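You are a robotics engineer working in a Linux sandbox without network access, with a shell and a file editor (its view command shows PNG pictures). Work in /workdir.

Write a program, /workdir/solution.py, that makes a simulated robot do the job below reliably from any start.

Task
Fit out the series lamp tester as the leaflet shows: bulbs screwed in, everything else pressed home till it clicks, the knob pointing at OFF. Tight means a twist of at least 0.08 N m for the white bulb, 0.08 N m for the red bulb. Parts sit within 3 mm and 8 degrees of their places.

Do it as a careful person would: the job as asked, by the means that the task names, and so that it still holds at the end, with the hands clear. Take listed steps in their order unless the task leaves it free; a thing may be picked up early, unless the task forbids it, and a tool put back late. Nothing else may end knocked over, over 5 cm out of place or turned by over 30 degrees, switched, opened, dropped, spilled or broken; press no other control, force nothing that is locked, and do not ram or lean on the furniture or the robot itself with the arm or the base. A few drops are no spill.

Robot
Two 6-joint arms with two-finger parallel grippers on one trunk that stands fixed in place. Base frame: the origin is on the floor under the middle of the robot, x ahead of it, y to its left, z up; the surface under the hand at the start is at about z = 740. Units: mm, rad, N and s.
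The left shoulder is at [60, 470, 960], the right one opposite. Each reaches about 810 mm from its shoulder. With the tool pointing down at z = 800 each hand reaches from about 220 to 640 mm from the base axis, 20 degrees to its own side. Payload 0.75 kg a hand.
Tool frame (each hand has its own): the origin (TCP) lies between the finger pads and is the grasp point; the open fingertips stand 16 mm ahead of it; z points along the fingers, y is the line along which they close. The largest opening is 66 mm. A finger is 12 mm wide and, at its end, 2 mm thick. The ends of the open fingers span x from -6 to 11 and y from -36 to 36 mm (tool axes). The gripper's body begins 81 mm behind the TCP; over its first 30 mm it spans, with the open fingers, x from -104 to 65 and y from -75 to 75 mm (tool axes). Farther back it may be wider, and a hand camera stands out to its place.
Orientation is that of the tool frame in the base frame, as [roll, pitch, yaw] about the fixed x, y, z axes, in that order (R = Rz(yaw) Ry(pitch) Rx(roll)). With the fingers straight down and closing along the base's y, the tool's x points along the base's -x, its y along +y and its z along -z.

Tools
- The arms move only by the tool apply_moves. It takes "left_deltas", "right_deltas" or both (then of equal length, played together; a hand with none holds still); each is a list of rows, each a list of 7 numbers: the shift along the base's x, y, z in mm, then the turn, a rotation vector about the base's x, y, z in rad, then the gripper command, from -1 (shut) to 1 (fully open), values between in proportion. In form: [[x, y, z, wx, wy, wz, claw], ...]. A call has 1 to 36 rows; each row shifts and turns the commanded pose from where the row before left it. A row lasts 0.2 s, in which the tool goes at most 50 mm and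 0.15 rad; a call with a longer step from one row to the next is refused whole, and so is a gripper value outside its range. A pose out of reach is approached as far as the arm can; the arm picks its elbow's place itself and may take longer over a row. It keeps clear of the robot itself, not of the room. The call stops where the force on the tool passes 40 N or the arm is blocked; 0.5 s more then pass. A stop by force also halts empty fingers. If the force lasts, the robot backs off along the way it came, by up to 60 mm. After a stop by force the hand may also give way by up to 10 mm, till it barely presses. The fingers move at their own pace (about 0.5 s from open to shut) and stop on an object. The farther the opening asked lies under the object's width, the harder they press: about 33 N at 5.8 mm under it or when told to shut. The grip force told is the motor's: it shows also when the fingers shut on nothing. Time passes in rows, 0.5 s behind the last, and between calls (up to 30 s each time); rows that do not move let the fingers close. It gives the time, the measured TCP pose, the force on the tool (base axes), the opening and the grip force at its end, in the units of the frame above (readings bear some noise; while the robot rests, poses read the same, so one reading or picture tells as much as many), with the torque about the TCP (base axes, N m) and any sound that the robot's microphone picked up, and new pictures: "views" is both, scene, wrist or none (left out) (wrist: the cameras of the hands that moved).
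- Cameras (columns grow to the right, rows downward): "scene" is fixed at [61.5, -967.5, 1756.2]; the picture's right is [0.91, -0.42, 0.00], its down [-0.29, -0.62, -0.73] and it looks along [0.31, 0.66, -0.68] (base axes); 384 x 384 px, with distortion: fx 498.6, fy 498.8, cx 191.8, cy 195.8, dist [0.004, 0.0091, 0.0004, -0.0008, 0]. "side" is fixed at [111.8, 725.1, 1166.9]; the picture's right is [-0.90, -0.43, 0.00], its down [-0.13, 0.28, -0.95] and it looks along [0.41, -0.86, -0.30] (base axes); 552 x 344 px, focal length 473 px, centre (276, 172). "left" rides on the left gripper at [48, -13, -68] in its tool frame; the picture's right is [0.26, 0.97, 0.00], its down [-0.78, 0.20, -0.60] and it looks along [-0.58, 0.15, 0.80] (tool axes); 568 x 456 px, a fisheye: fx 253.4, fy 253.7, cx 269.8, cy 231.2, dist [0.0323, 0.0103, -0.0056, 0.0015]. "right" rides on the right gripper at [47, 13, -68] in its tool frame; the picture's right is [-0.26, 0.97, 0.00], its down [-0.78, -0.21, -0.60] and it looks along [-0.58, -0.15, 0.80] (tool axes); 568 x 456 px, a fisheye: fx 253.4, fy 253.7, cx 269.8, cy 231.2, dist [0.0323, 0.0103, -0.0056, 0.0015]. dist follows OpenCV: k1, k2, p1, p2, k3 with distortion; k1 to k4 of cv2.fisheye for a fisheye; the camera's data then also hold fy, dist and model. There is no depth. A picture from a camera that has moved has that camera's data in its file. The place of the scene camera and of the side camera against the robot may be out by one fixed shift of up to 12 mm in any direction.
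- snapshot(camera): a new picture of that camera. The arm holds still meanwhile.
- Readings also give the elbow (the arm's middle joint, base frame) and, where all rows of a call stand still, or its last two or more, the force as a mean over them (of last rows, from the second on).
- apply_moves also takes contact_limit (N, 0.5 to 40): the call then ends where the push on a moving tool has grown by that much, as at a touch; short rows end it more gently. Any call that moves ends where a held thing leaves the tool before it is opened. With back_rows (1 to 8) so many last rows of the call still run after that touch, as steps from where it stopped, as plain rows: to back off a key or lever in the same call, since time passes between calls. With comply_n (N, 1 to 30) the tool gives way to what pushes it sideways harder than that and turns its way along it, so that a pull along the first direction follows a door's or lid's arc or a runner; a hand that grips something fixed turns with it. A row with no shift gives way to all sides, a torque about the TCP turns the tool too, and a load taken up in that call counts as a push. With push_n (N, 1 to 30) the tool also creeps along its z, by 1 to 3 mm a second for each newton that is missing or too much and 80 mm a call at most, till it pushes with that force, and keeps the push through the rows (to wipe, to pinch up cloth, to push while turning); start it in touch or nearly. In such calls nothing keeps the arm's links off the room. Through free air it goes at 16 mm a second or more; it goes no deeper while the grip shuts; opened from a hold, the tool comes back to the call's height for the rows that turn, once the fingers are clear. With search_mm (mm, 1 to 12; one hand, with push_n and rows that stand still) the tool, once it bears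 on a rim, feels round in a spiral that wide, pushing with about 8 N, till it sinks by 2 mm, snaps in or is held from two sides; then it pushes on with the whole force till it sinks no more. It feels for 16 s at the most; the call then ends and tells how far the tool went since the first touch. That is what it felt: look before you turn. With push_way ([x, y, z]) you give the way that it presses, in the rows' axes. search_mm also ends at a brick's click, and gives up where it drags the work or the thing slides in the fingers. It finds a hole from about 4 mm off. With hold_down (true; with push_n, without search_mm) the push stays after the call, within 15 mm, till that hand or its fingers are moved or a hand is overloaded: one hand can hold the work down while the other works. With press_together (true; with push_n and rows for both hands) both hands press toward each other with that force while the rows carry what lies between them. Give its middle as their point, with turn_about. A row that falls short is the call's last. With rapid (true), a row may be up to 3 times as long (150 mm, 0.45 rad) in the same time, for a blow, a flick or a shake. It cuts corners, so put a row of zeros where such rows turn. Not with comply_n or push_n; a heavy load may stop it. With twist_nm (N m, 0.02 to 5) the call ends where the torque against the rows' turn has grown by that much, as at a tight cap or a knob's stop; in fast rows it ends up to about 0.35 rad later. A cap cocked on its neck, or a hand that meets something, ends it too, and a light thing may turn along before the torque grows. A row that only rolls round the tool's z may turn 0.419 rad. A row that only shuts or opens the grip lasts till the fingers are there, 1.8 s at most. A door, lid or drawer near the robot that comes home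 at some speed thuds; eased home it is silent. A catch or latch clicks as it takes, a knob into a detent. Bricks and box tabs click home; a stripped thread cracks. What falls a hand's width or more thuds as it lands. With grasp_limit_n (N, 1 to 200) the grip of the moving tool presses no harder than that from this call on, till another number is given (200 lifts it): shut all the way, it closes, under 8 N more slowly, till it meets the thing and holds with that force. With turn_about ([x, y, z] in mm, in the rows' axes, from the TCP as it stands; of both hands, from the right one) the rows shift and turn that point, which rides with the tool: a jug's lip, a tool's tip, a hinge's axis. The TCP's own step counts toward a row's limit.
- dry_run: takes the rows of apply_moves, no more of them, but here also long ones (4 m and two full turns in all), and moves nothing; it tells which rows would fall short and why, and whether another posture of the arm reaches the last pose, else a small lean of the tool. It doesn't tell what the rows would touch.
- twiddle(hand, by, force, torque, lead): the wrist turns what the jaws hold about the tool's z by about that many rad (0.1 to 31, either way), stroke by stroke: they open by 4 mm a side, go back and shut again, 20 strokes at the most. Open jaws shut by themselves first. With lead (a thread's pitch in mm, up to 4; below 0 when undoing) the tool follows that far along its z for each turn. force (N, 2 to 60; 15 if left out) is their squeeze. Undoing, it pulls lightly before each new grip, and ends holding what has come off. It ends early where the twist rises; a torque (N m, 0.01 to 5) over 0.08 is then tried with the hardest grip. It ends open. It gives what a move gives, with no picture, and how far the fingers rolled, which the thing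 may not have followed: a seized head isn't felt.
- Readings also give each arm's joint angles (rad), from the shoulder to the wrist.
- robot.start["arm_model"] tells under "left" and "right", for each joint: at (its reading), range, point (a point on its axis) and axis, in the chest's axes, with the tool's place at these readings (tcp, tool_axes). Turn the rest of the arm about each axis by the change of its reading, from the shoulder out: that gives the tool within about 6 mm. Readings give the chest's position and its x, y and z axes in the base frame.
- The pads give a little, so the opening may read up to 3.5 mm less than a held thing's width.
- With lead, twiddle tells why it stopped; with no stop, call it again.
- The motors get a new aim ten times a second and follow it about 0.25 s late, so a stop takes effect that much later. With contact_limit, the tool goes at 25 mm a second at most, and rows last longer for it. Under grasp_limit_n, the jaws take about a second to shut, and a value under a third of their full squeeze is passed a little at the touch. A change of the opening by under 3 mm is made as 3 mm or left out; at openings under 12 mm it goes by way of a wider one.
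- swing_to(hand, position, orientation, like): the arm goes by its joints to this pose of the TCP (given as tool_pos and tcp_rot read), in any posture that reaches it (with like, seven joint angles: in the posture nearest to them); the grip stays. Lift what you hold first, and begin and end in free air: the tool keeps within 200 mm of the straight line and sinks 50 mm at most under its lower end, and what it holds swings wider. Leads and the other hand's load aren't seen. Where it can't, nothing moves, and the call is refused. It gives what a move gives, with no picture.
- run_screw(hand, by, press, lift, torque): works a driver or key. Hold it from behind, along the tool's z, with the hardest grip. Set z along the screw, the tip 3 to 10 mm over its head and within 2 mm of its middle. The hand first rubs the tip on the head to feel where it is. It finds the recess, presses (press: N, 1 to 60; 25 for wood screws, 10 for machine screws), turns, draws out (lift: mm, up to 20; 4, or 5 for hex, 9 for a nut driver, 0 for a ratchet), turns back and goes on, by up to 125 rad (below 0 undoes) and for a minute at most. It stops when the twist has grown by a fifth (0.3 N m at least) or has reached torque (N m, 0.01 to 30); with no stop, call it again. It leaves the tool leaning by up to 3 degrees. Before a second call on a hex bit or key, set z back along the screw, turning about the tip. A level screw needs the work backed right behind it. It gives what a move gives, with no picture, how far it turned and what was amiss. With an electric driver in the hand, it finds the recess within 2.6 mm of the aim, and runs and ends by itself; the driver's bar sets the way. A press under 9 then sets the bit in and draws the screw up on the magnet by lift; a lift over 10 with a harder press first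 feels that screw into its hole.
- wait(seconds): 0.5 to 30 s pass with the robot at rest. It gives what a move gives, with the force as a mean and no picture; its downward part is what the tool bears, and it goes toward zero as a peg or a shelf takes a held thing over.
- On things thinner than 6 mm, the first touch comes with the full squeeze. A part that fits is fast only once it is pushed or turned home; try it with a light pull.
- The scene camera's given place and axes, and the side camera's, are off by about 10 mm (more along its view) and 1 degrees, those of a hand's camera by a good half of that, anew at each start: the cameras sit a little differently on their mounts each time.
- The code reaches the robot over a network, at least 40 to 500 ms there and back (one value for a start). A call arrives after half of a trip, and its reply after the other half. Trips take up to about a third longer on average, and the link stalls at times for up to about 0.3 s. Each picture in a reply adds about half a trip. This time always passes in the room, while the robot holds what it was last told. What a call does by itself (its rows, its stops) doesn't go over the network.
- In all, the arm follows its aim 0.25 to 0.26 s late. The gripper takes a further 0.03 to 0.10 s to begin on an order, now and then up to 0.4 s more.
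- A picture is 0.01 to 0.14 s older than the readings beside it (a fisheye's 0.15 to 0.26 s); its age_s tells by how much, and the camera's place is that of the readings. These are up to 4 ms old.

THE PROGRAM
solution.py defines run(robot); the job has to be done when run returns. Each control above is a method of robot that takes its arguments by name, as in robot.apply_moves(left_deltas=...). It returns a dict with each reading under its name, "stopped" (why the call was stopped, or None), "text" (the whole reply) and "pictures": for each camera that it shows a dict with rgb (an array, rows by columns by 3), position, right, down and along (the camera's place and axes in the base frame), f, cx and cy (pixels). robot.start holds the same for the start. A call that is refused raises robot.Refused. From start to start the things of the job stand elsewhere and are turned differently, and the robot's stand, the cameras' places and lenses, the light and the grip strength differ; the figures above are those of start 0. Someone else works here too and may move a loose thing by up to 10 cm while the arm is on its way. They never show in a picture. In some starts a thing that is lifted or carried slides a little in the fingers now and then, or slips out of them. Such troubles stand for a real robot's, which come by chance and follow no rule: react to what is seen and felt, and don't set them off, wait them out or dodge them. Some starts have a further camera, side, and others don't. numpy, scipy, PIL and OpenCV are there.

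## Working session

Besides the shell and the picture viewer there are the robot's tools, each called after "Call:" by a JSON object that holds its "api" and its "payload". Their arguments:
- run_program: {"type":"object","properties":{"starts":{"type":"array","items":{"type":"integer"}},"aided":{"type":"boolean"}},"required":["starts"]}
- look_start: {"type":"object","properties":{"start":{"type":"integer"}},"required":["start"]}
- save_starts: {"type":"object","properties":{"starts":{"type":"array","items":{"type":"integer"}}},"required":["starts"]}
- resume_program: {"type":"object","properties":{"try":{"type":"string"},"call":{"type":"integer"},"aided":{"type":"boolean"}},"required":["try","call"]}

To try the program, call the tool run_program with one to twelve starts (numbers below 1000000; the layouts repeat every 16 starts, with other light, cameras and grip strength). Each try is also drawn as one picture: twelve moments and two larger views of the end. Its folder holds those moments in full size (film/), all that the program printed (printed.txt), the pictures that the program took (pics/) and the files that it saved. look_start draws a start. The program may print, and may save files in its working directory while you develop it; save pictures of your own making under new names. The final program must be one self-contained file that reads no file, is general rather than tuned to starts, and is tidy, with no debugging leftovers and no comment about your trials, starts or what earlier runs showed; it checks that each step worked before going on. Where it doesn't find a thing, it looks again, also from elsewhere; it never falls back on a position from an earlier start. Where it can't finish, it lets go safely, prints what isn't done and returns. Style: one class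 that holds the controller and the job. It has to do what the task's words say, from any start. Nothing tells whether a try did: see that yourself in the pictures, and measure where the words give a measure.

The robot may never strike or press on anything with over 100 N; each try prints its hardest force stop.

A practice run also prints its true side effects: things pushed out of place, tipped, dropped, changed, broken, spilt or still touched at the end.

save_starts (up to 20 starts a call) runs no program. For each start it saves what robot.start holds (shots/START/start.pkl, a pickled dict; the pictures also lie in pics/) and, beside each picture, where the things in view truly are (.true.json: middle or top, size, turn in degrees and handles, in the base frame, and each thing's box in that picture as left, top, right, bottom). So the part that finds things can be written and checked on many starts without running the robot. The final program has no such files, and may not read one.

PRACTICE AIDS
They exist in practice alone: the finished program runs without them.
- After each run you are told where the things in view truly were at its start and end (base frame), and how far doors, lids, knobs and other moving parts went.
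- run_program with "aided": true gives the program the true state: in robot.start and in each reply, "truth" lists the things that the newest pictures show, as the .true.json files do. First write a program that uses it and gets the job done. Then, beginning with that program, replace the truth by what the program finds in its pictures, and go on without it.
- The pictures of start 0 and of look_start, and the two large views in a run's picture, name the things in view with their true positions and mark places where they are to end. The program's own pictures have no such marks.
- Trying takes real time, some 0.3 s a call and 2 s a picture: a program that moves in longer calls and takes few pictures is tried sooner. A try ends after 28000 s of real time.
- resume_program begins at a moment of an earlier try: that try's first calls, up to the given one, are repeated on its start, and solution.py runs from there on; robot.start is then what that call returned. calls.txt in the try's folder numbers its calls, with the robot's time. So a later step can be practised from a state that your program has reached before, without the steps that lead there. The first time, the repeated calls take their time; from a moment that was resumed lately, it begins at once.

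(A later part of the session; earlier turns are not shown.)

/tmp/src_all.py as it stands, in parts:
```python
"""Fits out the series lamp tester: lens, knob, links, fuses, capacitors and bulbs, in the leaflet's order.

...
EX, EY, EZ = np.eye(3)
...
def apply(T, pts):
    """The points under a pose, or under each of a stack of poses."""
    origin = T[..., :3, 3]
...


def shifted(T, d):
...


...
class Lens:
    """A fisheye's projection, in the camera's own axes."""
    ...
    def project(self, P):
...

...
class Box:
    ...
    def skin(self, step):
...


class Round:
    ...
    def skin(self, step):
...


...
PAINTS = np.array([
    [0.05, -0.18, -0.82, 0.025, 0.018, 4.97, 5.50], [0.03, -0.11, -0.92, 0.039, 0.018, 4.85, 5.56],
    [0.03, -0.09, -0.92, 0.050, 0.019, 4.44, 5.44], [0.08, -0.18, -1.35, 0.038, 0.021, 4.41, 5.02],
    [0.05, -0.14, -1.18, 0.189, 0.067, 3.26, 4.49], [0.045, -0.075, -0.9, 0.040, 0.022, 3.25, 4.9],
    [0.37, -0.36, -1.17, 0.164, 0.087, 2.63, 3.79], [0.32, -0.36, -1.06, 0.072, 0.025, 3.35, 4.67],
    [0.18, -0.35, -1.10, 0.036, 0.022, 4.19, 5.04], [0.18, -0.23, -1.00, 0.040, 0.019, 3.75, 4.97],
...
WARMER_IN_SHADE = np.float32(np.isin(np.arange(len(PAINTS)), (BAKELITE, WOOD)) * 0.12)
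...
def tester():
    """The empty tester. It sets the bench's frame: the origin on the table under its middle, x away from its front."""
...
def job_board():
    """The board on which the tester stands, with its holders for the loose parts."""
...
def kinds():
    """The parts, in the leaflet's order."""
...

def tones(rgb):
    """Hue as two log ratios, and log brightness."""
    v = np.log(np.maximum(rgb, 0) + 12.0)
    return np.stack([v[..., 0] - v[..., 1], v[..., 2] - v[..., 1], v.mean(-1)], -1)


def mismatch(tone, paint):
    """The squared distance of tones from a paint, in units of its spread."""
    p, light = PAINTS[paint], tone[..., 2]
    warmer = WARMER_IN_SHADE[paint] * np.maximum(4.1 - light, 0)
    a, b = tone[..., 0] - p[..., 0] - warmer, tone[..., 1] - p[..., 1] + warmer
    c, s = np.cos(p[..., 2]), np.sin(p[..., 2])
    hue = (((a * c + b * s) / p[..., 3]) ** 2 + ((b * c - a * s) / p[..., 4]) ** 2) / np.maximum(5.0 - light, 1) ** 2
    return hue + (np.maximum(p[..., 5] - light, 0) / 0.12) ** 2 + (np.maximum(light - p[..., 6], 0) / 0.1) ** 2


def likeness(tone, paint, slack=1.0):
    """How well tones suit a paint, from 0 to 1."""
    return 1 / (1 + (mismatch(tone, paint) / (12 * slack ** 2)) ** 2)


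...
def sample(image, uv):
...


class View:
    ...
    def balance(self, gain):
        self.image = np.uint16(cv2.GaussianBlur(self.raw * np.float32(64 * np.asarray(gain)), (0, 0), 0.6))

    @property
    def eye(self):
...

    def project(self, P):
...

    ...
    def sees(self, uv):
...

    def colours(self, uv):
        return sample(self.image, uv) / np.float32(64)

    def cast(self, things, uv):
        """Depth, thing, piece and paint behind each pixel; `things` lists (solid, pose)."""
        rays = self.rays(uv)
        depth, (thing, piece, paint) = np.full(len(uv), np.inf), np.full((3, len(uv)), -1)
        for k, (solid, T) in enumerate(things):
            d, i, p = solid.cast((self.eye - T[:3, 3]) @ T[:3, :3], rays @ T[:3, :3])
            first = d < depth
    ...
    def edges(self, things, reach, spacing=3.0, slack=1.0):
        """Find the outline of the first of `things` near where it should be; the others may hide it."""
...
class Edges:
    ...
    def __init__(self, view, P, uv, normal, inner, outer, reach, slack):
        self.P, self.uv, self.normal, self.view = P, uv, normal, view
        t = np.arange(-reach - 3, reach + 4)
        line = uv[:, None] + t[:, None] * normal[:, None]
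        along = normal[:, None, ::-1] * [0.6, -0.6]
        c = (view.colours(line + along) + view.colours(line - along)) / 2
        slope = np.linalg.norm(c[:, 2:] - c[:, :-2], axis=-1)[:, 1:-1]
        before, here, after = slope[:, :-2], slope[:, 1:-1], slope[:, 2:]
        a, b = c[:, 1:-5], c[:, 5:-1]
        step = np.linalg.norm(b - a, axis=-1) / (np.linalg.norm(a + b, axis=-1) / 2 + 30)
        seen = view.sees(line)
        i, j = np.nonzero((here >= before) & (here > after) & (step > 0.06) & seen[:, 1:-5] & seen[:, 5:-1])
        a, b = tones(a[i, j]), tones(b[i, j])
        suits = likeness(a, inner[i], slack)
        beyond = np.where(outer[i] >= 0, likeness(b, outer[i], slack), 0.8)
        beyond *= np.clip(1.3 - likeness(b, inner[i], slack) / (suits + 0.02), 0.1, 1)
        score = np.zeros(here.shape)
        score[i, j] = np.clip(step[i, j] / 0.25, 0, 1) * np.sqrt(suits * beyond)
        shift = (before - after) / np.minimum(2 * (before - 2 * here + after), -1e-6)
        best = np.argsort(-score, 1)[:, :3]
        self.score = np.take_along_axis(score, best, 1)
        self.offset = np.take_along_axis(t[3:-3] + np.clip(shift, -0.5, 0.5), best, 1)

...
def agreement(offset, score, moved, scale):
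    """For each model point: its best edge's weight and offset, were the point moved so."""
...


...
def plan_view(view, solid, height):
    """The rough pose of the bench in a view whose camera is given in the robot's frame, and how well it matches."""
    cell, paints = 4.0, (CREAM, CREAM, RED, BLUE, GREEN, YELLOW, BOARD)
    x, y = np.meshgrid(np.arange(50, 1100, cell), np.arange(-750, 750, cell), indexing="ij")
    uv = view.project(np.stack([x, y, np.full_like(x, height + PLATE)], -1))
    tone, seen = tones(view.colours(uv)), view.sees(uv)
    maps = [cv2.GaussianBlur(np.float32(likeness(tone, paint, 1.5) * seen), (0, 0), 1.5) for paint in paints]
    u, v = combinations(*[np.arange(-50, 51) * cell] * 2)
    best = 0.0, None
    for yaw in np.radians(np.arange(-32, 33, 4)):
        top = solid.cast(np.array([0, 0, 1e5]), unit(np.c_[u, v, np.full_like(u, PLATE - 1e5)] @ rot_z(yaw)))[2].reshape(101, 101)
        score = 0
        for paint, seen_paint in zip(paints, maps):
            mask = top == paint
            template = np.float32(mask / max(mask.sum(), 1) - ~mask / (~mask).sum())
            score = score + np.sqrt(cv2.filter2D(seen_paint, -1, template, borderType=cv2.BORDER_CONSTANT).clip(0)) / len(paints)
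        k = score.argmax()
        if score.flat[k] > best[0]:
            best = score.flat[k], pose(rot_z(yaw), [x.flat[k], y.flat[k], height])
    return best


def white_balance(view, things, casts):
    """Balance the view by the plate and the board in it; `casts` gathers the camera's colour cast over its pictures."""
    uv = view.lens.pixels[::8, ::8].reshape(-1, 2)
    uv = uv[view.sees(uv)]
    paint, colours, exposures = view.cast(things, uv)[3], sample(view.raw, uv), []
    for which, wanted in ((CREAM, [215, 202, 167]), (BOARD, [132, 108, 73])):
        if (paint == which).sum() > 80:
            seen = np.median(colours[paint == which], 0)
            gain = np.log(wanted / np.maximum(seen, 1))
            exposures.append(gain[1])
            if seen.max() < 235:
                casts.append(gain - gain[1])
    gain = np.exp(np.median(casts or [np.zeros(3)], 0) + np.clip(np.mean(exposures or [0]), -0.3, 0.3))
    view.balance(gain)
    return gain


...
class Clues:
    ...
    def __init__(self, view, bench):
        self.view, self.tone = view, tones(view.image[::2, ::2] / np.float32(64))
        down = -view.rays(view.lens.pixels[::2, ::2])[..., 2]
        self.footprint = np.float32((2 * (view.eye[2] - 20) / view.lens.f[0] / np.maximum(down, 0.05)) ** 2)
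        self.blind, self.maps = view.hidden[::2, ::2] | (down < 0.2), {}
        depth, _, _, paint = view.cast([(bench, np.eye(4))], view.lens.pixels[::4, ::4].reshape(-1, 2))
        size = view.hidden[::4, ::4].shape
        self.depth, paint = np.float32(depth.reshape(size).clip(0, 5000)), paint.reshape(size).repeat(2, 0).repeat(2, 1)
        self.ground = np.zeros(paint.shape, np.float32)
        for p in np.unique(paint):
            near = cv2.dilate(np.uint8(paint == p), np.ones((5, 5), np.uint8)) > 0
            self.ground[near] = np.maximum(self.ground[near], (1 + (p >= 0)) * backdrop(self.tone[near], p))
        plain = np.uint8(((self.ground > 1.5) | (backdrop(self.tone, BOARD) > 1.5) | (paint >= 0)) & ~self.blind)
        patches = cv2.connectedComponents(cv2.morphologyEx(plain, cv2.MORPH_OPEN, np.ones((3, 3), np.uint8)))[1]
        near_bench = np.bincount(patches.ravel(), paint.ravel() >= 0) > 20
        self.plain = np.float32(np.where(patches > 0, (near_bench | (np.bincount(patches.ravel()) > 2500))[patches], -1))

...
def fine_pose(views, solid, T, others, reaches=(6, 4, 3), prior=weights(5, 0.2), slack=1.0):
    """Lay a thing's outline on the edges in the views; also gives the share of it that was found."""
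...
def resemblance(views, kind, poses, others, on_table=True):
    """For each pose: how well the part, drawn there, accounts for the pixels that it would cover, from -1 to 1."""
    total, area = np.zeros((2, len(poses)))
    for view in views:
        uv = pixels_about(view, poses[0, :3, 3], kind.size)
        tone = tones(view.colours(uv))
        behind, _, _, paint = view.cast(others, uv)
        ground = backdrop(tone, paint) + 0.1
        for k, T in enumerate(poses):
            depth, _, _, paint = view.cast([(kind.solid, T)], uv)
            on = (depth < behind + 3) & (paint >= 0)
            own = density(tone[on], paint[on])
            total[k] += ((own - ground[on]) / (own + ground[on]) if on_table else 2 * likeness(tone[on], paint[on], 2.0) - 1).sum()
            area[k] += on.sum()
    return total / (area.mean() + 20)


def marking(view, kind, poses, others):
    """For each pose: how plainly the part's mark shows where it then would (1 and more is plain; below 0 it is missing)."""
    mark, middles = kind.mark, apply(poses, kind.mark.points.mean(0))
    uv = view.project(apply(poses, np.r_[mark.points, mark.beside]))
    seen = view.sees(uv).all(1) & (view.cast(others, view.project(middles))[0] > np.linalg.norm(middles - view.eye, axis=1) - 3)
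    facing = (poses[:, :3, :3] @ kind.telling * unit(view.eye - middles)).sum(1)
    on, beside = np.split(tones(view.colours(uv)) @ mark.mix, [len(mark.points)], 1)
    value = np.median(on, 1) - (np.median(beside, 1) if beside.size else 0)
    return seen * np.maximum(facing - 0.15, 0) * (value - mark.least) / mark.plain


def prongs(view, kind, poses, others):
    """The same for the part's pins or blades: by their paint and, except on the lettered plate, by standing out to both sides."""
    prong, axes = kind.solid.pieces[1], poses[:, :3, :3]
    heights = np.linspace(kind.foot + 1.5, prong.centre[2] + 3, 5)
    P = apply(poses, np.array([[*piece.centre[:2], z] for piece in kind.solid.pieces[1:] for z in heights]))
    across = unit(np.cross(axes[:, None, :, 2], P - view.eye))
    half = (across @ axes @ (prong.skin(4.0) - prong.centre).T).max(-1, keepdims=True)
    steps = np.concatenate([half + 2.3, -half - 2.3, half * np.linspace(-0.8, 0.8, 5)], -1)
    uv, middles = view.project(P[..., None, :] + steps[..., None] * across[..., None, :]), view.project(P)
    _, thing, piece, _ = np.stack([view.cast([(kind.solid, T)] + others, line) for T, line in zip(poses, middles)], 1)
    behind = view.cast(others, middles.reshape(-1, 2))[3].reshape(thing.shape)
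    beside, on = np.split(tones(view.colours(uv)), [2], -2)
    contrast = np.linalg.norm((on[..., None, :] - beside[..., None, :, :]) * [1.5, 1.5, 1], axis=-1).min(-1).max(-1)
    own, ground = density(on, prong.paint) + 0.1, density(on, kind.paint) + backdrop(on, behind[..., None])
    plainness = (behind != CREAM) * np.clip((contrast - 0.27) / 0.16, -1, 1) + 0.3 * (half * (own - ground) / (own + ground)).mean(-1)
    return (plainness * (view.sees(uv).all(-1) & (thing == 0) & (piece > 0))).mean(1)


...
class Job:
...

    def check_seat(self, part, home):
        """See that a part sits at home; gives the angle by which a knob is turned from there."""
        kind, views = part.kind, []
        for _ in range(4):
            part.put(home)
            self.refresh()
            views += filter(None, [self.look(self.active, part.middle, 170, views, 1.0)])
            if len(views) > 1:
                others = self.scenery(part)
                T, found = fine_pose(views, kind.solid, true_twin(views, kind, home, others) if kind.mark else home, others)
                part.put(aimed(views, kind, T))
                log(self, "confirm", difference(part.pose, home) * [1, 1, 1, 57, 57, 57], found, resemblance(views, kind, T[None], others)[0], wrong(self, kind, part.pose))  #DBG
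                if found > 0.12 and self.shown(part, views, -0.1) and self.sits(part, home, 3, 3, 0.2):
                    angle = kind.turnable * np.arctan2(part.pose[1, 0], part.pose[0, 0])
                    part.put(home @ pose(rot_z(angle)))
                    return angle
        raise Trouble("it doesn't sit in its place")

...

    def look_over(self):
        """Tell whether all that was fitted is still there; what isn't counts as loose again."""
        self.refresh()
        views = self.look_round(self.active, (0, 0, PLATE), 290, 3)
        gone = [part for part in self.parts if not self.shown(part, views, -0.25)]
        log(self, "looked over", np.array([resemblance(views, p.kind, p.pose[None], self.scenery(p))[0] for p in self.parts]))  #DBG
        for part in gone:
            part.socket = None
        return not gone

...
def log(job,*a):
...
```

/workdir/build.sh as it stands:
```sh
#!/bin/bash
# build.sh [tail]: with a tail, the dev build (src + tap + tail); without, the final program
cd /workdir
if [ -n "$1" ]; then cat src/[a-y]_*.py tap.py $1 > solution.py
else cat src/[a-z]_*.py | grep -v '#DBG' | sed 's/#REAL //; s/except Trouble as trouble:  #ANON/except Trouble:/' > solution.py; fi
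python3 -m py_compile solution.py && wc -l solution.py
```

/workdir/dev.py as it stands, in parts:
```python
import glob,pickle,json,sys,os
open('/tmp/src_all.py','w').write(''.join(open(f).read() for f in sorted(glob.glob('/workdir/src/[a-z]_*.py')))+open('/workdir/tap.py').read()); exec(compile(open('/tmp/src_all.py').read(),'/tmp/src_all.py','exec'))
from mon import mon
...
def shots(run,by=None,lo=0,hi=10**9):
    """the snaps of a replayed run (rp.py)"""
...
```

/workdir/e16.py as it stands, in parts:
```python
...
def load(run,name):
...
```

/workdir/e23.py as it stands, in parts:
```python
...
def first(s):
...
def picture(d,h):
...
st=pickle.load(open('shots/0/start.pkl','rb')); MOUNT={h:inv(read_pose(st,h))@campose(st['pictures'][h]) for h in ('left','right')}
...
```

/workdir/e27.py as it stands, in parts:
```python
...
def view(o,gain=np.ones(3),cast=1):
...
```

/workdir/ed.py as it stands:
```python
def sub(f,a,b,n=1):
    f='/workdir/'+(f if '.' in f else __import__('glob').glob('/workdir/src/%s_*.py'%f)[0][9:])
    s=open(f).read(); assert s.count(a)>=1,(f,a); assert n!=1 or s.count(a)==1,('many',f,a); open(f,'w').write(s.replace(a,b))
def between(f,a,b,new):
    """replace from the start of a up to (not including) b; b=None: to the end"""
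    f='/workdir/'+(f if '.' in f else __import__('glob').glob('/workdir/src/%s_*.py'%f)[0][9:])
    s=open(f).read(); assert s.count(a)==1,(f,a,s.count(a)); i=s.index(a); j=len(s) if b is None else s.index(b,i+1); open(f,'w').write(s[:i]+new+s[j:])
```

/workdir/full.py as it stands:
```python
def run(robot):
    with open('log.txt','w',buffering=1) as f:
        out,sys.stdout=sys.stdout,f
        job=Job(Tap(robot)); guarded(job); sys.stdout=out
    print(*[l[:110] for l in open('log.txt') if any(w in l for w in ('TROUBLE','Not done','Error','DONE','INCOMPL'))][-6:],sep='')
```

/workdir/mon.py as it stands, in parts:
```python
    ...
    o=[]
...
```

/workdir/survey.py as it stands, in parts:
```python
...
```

```bash
cd /workdir; rm -rf src_bak13; cp -r src src_bak13; grep -n "tones(" src/*.py | cut -c1-150; cat > /tmp/p.py <<'EOF'
from ed import *
between('f','def tones(rgb):','def likeness','''def mismatch(tone, paint):
    """The squared distance of tones from a paint, in units of its spread; channels that are cut off are raised to suit it."""
    p, light = PAINTS[paint], tone[..., 2]
    warmer = WARMER_IN_SHADE[paint] * np.maximum(4.1 - light, 0)
    a, b = tone[..., 0] - p[..., 0] - warmer, tone[..., 1] - p[..., 1] + warmer
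    green = np.clip(np.maximum(a, b), 0, tone[..., 4])
    red, blue = np.clip(green - a, 0, tone[..., 3]), np.clip(green - b, 0, tone[..., 5])
    a, b, light = a + red - green, b + blue - green, light + (red + green + blue) / 3
    c, s = np.cos(p[..., 2]), np.sin(p[..., 2])
    hue = (((a * c + b * s) / p[..., 3]) ** 2 + ((b * c - a * s) / p[..., 4]) ** 2) / np.maximum(5.0 - light, 1) ** 2
    return hue + (np.maximum(p[..., 5] - light, 0) / 0.12) ** 2 + (np.maximum(light - p[..., 6], 0) / 0.1) ** 2


''')
sub('f','''        self.image = np.uint16(cv2.GaussianBlur(self.raw * np.float32(64 * np.asarray(gain)), (0, 0), 0.6))
''','''        self.gain = np.float32(gain)
        self.image = np.uint16(cv2.GaussianBlur(self.raw * (64 * self.gain), (0, 0), 0.6))
''')
sub('f','''        return sample(self.image, uv) / np.float32(64)
''','''        return sample(self.image, uv) / np.float32(64)

    def tones(self, colours):
        """Hue as two log ratios, log brightness, and how much of each channel may have been cut off."""
        v = np.log(colours + 12)
        cut = np.clip((colours / self.gain - 240) / 30, 0, 0.45)
        return np.concatenate([v[..., ::2] - v[..., 1:2], v.mean(-1, keepdims=True), cut], -1)
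''')
sub('f','a, b = tones(a[i, j]), tones(b[i, j])','a, b = view.tones(a[i, j]), view.tones(b[i, j])')
sub('f','tone, seen = tones(view','tone, seen = view.tones(view')
between('f','    paint, colours, exposures = view.cast','    view.balance(gain)','''    paint, colours, gains = view.cast(things, uv)[3], sample(view.raw, uv), []
    for which, wanted in ((CREAM, [215, 202, 167]), (BOARD, [132, 108, 73])):
        if (paint == which).sum() > 80:
            seen = np.median(colours[paint == which], 0)
            gains.append(np.log(wanted / np.maximum(seen, 1)))
            if seen.max() < 235:
                casts.append(gains[-1] - gains[-1][1])
    cast = np.median(casts or [np.zeros(3)], 0)
    gain = np.exp(cast + np.clip(np.mean([(gain - cast).min() for gain in gains] or [0]), -0.55, 0.45))
''')
sub('g','view, tones(view.image','view, view.tones(view.image')
sub('g','tone = tones(view.colours(uv))','tone = view.tones(view.colours(uv))')
sub('g','np.split(tones(view.colours(uv)) @ mark.mix','np.split(view.tones(view.colours(uv))[..., :3] @ mark.mix')
sub('g','np.split(tones(view.colours(uv)), [2], -2)','np.split(view.tones(view.colours(uv)), [2], -2)')
sub('g','(on[..., None, :] - beside[..., None, :, :])','(on[..., None, :3] - beside[..., None, :, :3])')
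EOF
PYTHONPATH=. python3 /tmp/p.py; grep -n "[^.]tones(" src/*.py
sed -i "s#glob.glob('/workdir/src/\[a-z\]_\*.py')#glob.glob('/workdir/'+os.environ.get('SRC','src')+'/[a-z]_*.py')#; s#'/tmp/src_all.py'#ALL#g" dev.py; sed -i "1a ALL='/tmp/'+os.environ.get('SRC','src')+'_all.py'" dev.py; head -4 dev.py
cat > e30.py <<'EOF'
"""per view and part: resemblance and edges found, where it is and where it isn't"""
from dev import *
K=kinds(); fix=[(tester(),np.eye(4)),(job_board(),np.eye(4))]; R=[]; X=[]
for run in sys.argv[1:]:
    casts={'left':[],'right':[]}; gain={}
    S=list(shots(run,None,0,760))
    for i,s in enumerate(S):
        v,h=s['view'],s['hand']; parts=[(K[n],T,f) for n,T,f in s['parts']]
        things=fix+[(k.solid,T) for k,T,f in parts]
        if s['found']>0.15: gain[h]=white_balance(v,things,casts[h]); X.append((run,h,np.log(gain[h][1])))
        elif h in gain: v.balance(gain[h])
        if not {'inspect','check_seat','look_over'}&set(s['by']): continue
        tc=[t for t in s['truth'] if t['name']=='series lamp tester']
        if tc: centre=np.r_[tc[0]['centre'][:2],740]
        e=v.edges(things,3); R.append((run,h,'bench','edges',0,agreement(e.offset,e.score,np.zeros(len(e.P)),1.5)[0].sum()/(len(e.P)+5)))
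        def judge(k,T,others,tag):
            P=apply(T,k.skin[::7]); uv=v.project(P)
            if np.linalg.norm(T[:3,3]-v.eye)>260 or not v.sees(uv).all() or (v.cast(others,uv)[0]<np.linalg.norm(P-v.eye,axis=1)-8).mean()>0.5: return
            R.append((run,h,k.name,tag,resemblance([v],k,T[None],others)[0],fine_pose([v],k.solid,T,others,(4,3))[1]))
        for j,(k,T,f) in enumerate(parts):
            mid=apply(T,(k.top+k.foot)/2*EZ)
            if f or 'centre' in globals() and any(np.linalg.norm(np.subtract(t['centre'],centre)-mid)<2.5 for t in s['truth'] if 'centre' in t and k.name.split()[-1] in t['name']):
                judge(k,T,things[:2+j]+things[3+j:],'fitted' if f else 'loose')
        if 'check_seat' in s['by']:
            for k in K.values():
                for T in k.sockets:
                    if not any(np.linalg.norm(T[:3,3]-P[:3,3])<25 for _,P,_ in parts): judge(k,shifted(T,-k.thread*EZ),things,'absent')
pickle.dump((R,X),open('v/e30_%s.pkl'%os.environ.get('SRC','src'),'wb'))
EOF
cat > e31.py <<'EOF'
import pickle,numpy as np,sys
A,B=(pickle.load(open(f'v/e30_{n}.pkl','rb')) for n in (sys.argv[1] if len(sys.argv)>1 else 'src_bak13','src'))
bright={('045_start1032','right'),('045_start1018','right'),('045_start129','left'),('024_start37','right')}
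for name,sel in (('bright',lambda r:r[:2] in bright),('others',lambda r:r[:2] not in bright)):
    print(name)
    for kind in dict.fromkeys(r[2] for r in A[0]):
        line='%-8s'%kind[:8]
        for tag in ('loose','fitted','absent','edges'):
            a,b=(np.array([r[4:] for r in R[0] if sel(r) and r[2]==kind and r[3]==tag]) for R in (A,B))
            q=90 if tag=='absent' else 10
            if len(a): line+=' | %s %d like %.2f>%.2f (q %.2f>%.2f) edge %.2f>%.2f'%(tag,len(a),a[:,0].mean(),b[:,0].mean(),np.percentile(a[:,0],q),np.percentile(b[:,0],q),a[:,1].mean(),b[:,1].mean())
        print(line.replace('0.','.'))
if len(sys.argv)<2:
  for key in dict.fromkeys(x[:2] for x in B[1]): print(key,*(np.percentile([x[2] for x in R[1] if x[:2]==key],[0,5,50,95,100]).round(2) for R in (A,B)))
EOF
export OMP_NUM_THREADS=1 OPENBLAS_NUM_THREADS=1; RUNS="045_start1032 045_start1018 045_start129 045_start1021 045_start1036 045_start1078 024_start37 030_start49"; time ( (SRC=src_bak13 python3 e30.py $RUNS &  python3 e30.py $RUNS; wait) 2>&1 | tail ); python3 e31.py
```

```text
src/f_vision.py:5:def tones(rgb):
src/f_vision.py:117:        a, b = tones(a[i, j]), tones(b[i, j])
src/f_vision.py:214:    tone, seen = tones(view.colours(uv)), view.sees(uv)
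src/g_find.py:35:        self.view, self.tone = view, tones(view.image[::2, ::2] / np.float32(64))
src/g_find.py:188:        tone = tones(view.colours(uv))
src/g_find.py:206:    on, beside = np.split(tones(view.colours(uv)) @ mark.mix, [len(mark.points)], 1)
src/g_find.py:222:    beside, on = np.split(tones(view.colours(uv)), [2], -2)
src/f_vision.py:70:    def tones(self, colours):
import glob,pickle,json,sys,os
ALL='/tmp/'+os.environ.get('SRC','src')+'_all.py'
open(ALL,'w').write(''.join(open(f).read() for f in sorted(glob.glob('/workdir/'+os.environ.get('SRC','src')+'/[a-z]_*.py')))+open('/workdir/tap.py').read()); exec(compile(open(ALL).read(),ALL,'exec'))
from mon import mon
bright
bench    | edges 299 like .00>.00 (q .00>.00) edge .36>.45
link     | loose 164 like .58>.60 (q .39>.43) edge .54>.55 | fitted 22 like .60>.60 (q .41>.41) edge .48>.48 | absent 28 like -.90>-.93 (q -.83>-.91) edge .02>.03
fuse     | loose 100 like .68>.78 (q .45>.60) edge .57>.69 | fitted 3 like .21>.19 (q .11>.09) edge .31>.32 | absent 11 like .07>.02 (q .29>.21) edge .06>.08
knob     | loose 87 like .47>.52 (q .11>.23) edge .43>.47 | fitted 6 like .74>.74 (q .64>.64) edge .43>.47 | absent 7 like -.68>-.95 (q -.44>-.92) edge .01>.03
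lens     | loose 92 like .02>.60 (q -.50>.35) edge .34>.51 | fitted 8 like .44>.52 (q .13>.34) edge .37>.42
green ca | loose 6 like .69>.70 (q .45>.45) edge .26>.26 | fitted 6 like .38>.38 (q .32>.31) edge .20>.20 | absent 6 like -.67>-.69 (q -.55>-.56) edge .08>.08
blue cap | loose 4 like .59>.59 (q .35>.35) edge .47>.48 | fitted 5 like .40>.39 (q .27>.26) edge .30>.30 | absent 9 like -.70>-.71 (q -.55>-.56) edge .07>.07
yellow c | loose 6 like .63>.63 (q .38>.38) edge .52>.52 | fitted 4 like .39>.40 (q .30>.31) edge .44>.44 | absent 7 like -.70>-.68 (q -.60>-.55) edge .07>.07
red bulb | loose 5 like .71>.72 (q .65>.65) edge .45>.45 | fitted 4 like .69>.69 (q .67>.68) edge .33>.33 | absent 10 like -.84>-.86 (q -.78>-.82) edge .06>.07
white bu | loose 5 like .65>.65 (q .41>.41) edge .48>.49 | fitted 1 like .50>.46 (q .50>.46) edge .28>.28 | absent 6 like -.55>-.55 (q -.31>-.31) edge .04>.05
others
bench    | edges 312 like .00>.00 (q .00>.00) edge .44>.44
link     | loose 116 like .70>.69 (q .58>.58) edge .56>.56 | fitted 105 like .58>.58 (q .42>.40) edge .50>.50 | absent 72 like -.90>-.90 (q -.86>-.86) edge .03>.03
fuse     | loose 87 like .63>.63 (q .22>.21) edge .61>.61 | fitted 23 like .29>.29 (q .12>.12) edge .37>.38 | absent 51 like -.10>-.09 (q .17>.17) edge .11>.11
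knob     | loose 31 like .72>.72 (q .66>.67) edge .58>.58 | fitted 46 like .71>.71 (q .59>.61) edge .51>.51 | absent 1 like -.96>-.96 (q -.96>-.96) edge .02>.02
lens     | loose 22 like .65>.72 (q .59>.60) edge .59>.60 | fitted 70 like .58>.59 (q .42>.42) edge .47>.47
green ca | loose 25 like .66>.66 (q .35>.35) edge .44>.44 | fitted 18 like .36>.36 (q .27>.26) edge .27>.27 | absent 33 like -.65>-.65 (q -.51>-.51) edge .04>.04
blue cap | loose 32 like .75>.75 (q .47>.47) edge .54>.54 | fitted 18 like .43>.43 (q .25>.25) edge .42>.42 | absent 23 like -.75>-.75 (q -.64>-.64) edge .02>.02
yellow c | loose 34 like .64>.69 (q .28>.36) edge .51>.51 | fitted 9 like .43>.43 (q .28>.28) edge .41>.41 | absent 18 like -.70>-.70 (q -.54>-.54) edge .08>.08
red bulb | loose 23 like .69>.69 (q .59>.59) edge .47>.47 | fitted 4 like .72>.72 (q .71>.71) edge .40>.40 | absent 28 like -.88>-.88 (q -.84>-.85) edge .06>.06
white bu | loose 20 like .79>.79 (q .55>.55) edge .62>.63 | fitted 1 like .43>.43 (q .43>.43) edge .38>.38 | absent 15 like -.45>-.45 (q -.08>-.08) edge .06>.06
('045_start1032', 'left') [-0.21 -0.17 -0.06  0.05  0.07] [-0.21 -0.18 -0.08  0.04  0.06]
('045_start1032', 'right') [-0.3  -0.3  -0.27 -0.17 -0.11] [-0.55 -0.47 -0.32 -0.18 -0.12]
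('045_start1018', 'left') [-0.3  -0.21 -0.08  0.06  0.08] [-0.32 -0.22 -0.09  0.05  0.08]
('045_start1018', 'right') [-0.3  -0.3  -0.23 -0.09  0.06] [-0.47 -0.4  -0.25 -0.1   0.04]
('045_start129', 'left') [-0.3  -0.25 -0.07  0.2   0.3 ] [-0.42 -0.27 -0.08  0.19  0.32]
('045_start129', 'right') [-0.27 -0.16 -0.    0.18  0.3 ] [-0.29 -0.18 -0.01  0.16  0.28]
('045_start1021', 'left') [-0.05 -0.04  0.12  0.3   0.3 ] [-0.08 -0.04  0.11  0.4   0.45]
('045_start1021', 'right') [0.04 0.13 0.3  0.3  0.3 ] [0.04 0.12 0.33 0.45 0.45]
('045_start1036', 'left') [-0.3  -0.22  0.04  0.3   0.3 ] [-0.35 -0.22  0.03  0.34  0.45]
('045_start1036', 'right') [-0.3  -0.3  -0.11  0.1   0.3 ] [-0.35 -0.3  -0.12  0.08  0.3 ]
('045_start1078', 'left') [-0.14 -0.05  0.14  0.3   0.3 ] [-0.14 -0.09  0.13  0.45  0.45]
('045_start1078', 'right') [-0.3  -0.19  0.04  0.25  0.3 ] [-0.33 -0.2   0.03  0.23  0.37]
('024_start37', 'left') [-0.11 -0.04  0.14  0.3   0.3 ] [-0.11 -0.05  0.13  0.42  0.45]
('024_start37', 'right') [-0.3  -0.21 -0.04  0.15  0.3 ] [-0.35 -0.21 -0.05  0.13  0.29]
('030_start49', 'left') [-0.08  0.    0.17  0.3   0.3 ] [-0.08 -0.    0.17  0.45  0.45]
('030_start49', 'right') [-0.3  -0.15 -0.    0.16  0.3 ] [-0.33 -0.17 -0.01  0.15  0.38]
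real	0m45.084s
user	1m25.055s
sys	0m3.041s
```

```bash
cd /workdir; cat > e32.py <<'EOF'
from e23 import *
R=[]
for s in [int(d.split('/')[1]) for d in glob.glob('shots/1???')]:
    for h in ('left','right'):
        p=picture(first(s),h)['rgb']; L=Lens(st['pictures'][h]) if h not in globals() else globals()[h]; globals()[h]=L
        px=p[~L.rim].astype(float); px=px[px.sum(1)>200]
        R.append((s,h[0],(px.max(1)>250).mean(),np.log(np.median(px,0)),))
for h in 'lr':
    A=[r for r in R if r[1]==h]; m=np.median([r[3] for r in A],0)
    for name,key in (('sat',lambda r:-r[2]),('bright',lambda r:-r[3].max()),('dark',lambda r:r[3].mean()),('cast',lambda r:-np.ptp(r[3]-m))):
        print(h,name,*['%d(%.2f %s)'%(r[0],r[2],','.join('%.2f'%x for x in r[3]-m)) for r in sorted(A,key=key)[:4]])
EOF
python3 e32.py; ./build.sh full.py
```

```text
l sat 1013(0.21 0.19,0.16,0.17) 1036(0.17 0.22,0.12,0.05) 1082(0.15 0.08,0.11,0.13) 1055(0.15 0.10,0.09,0.09)
l bright 1036(0.17 0.22,0.12,0.05) 1084(0.14 0.20,0.17,0.16) 1013(0.21 0.19,0.16,0.17) 1086(0.15 0.18,0.12,0.10)
l dark 1078(0.00 -0.29,-0.35,-0.37) 1056(0.00 -0.18,-0.21,-0.21) 1023(0.00 -0.17,-0.21,-0.22) 1052(0.00 -0.14,-0.20,-0.22)
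l cast 1036(0.17 0.22,0.12,0.05) 1089(0.02 -0.06,0.04,0.11) 1022(0.15 0.11,0.20,0.24) 1088(0.03 -0.06,0.03,0.04)
r sat 1018(0.31 0.37,0.37,0.38) 1034(0.20 0.21,0.21,0.20) 1083(0.15 0.20,0.18,0.20) 1020(0.14 0.12,0.12,0.16)
r bright 1018(0.31 0.37,0.37,0.38) 1032(0.13 0.26,0.27,0.11) 1034(0.20 0.21,0.21,0.20) 1083(0.15 0.20,0.18,0.20)
r dark 1021(0.00 -0.29,-0.30,-0.29) 1065(0.00 -0.29,-0.25,-0.19) 1016(0.00 -0.11,-0.20,-0.27) 1080(0.00 -0.18,-0.17,-0.19)
r cast 1032(0.13 0.26,0.27,0.11) 1016(0.00 -0.11,-0.20,-0.27) 1091(0.00 -0.18,-0.18,-0.07) 1011(0.06 0.14,0.03,0.02)
2487 solution.py
```

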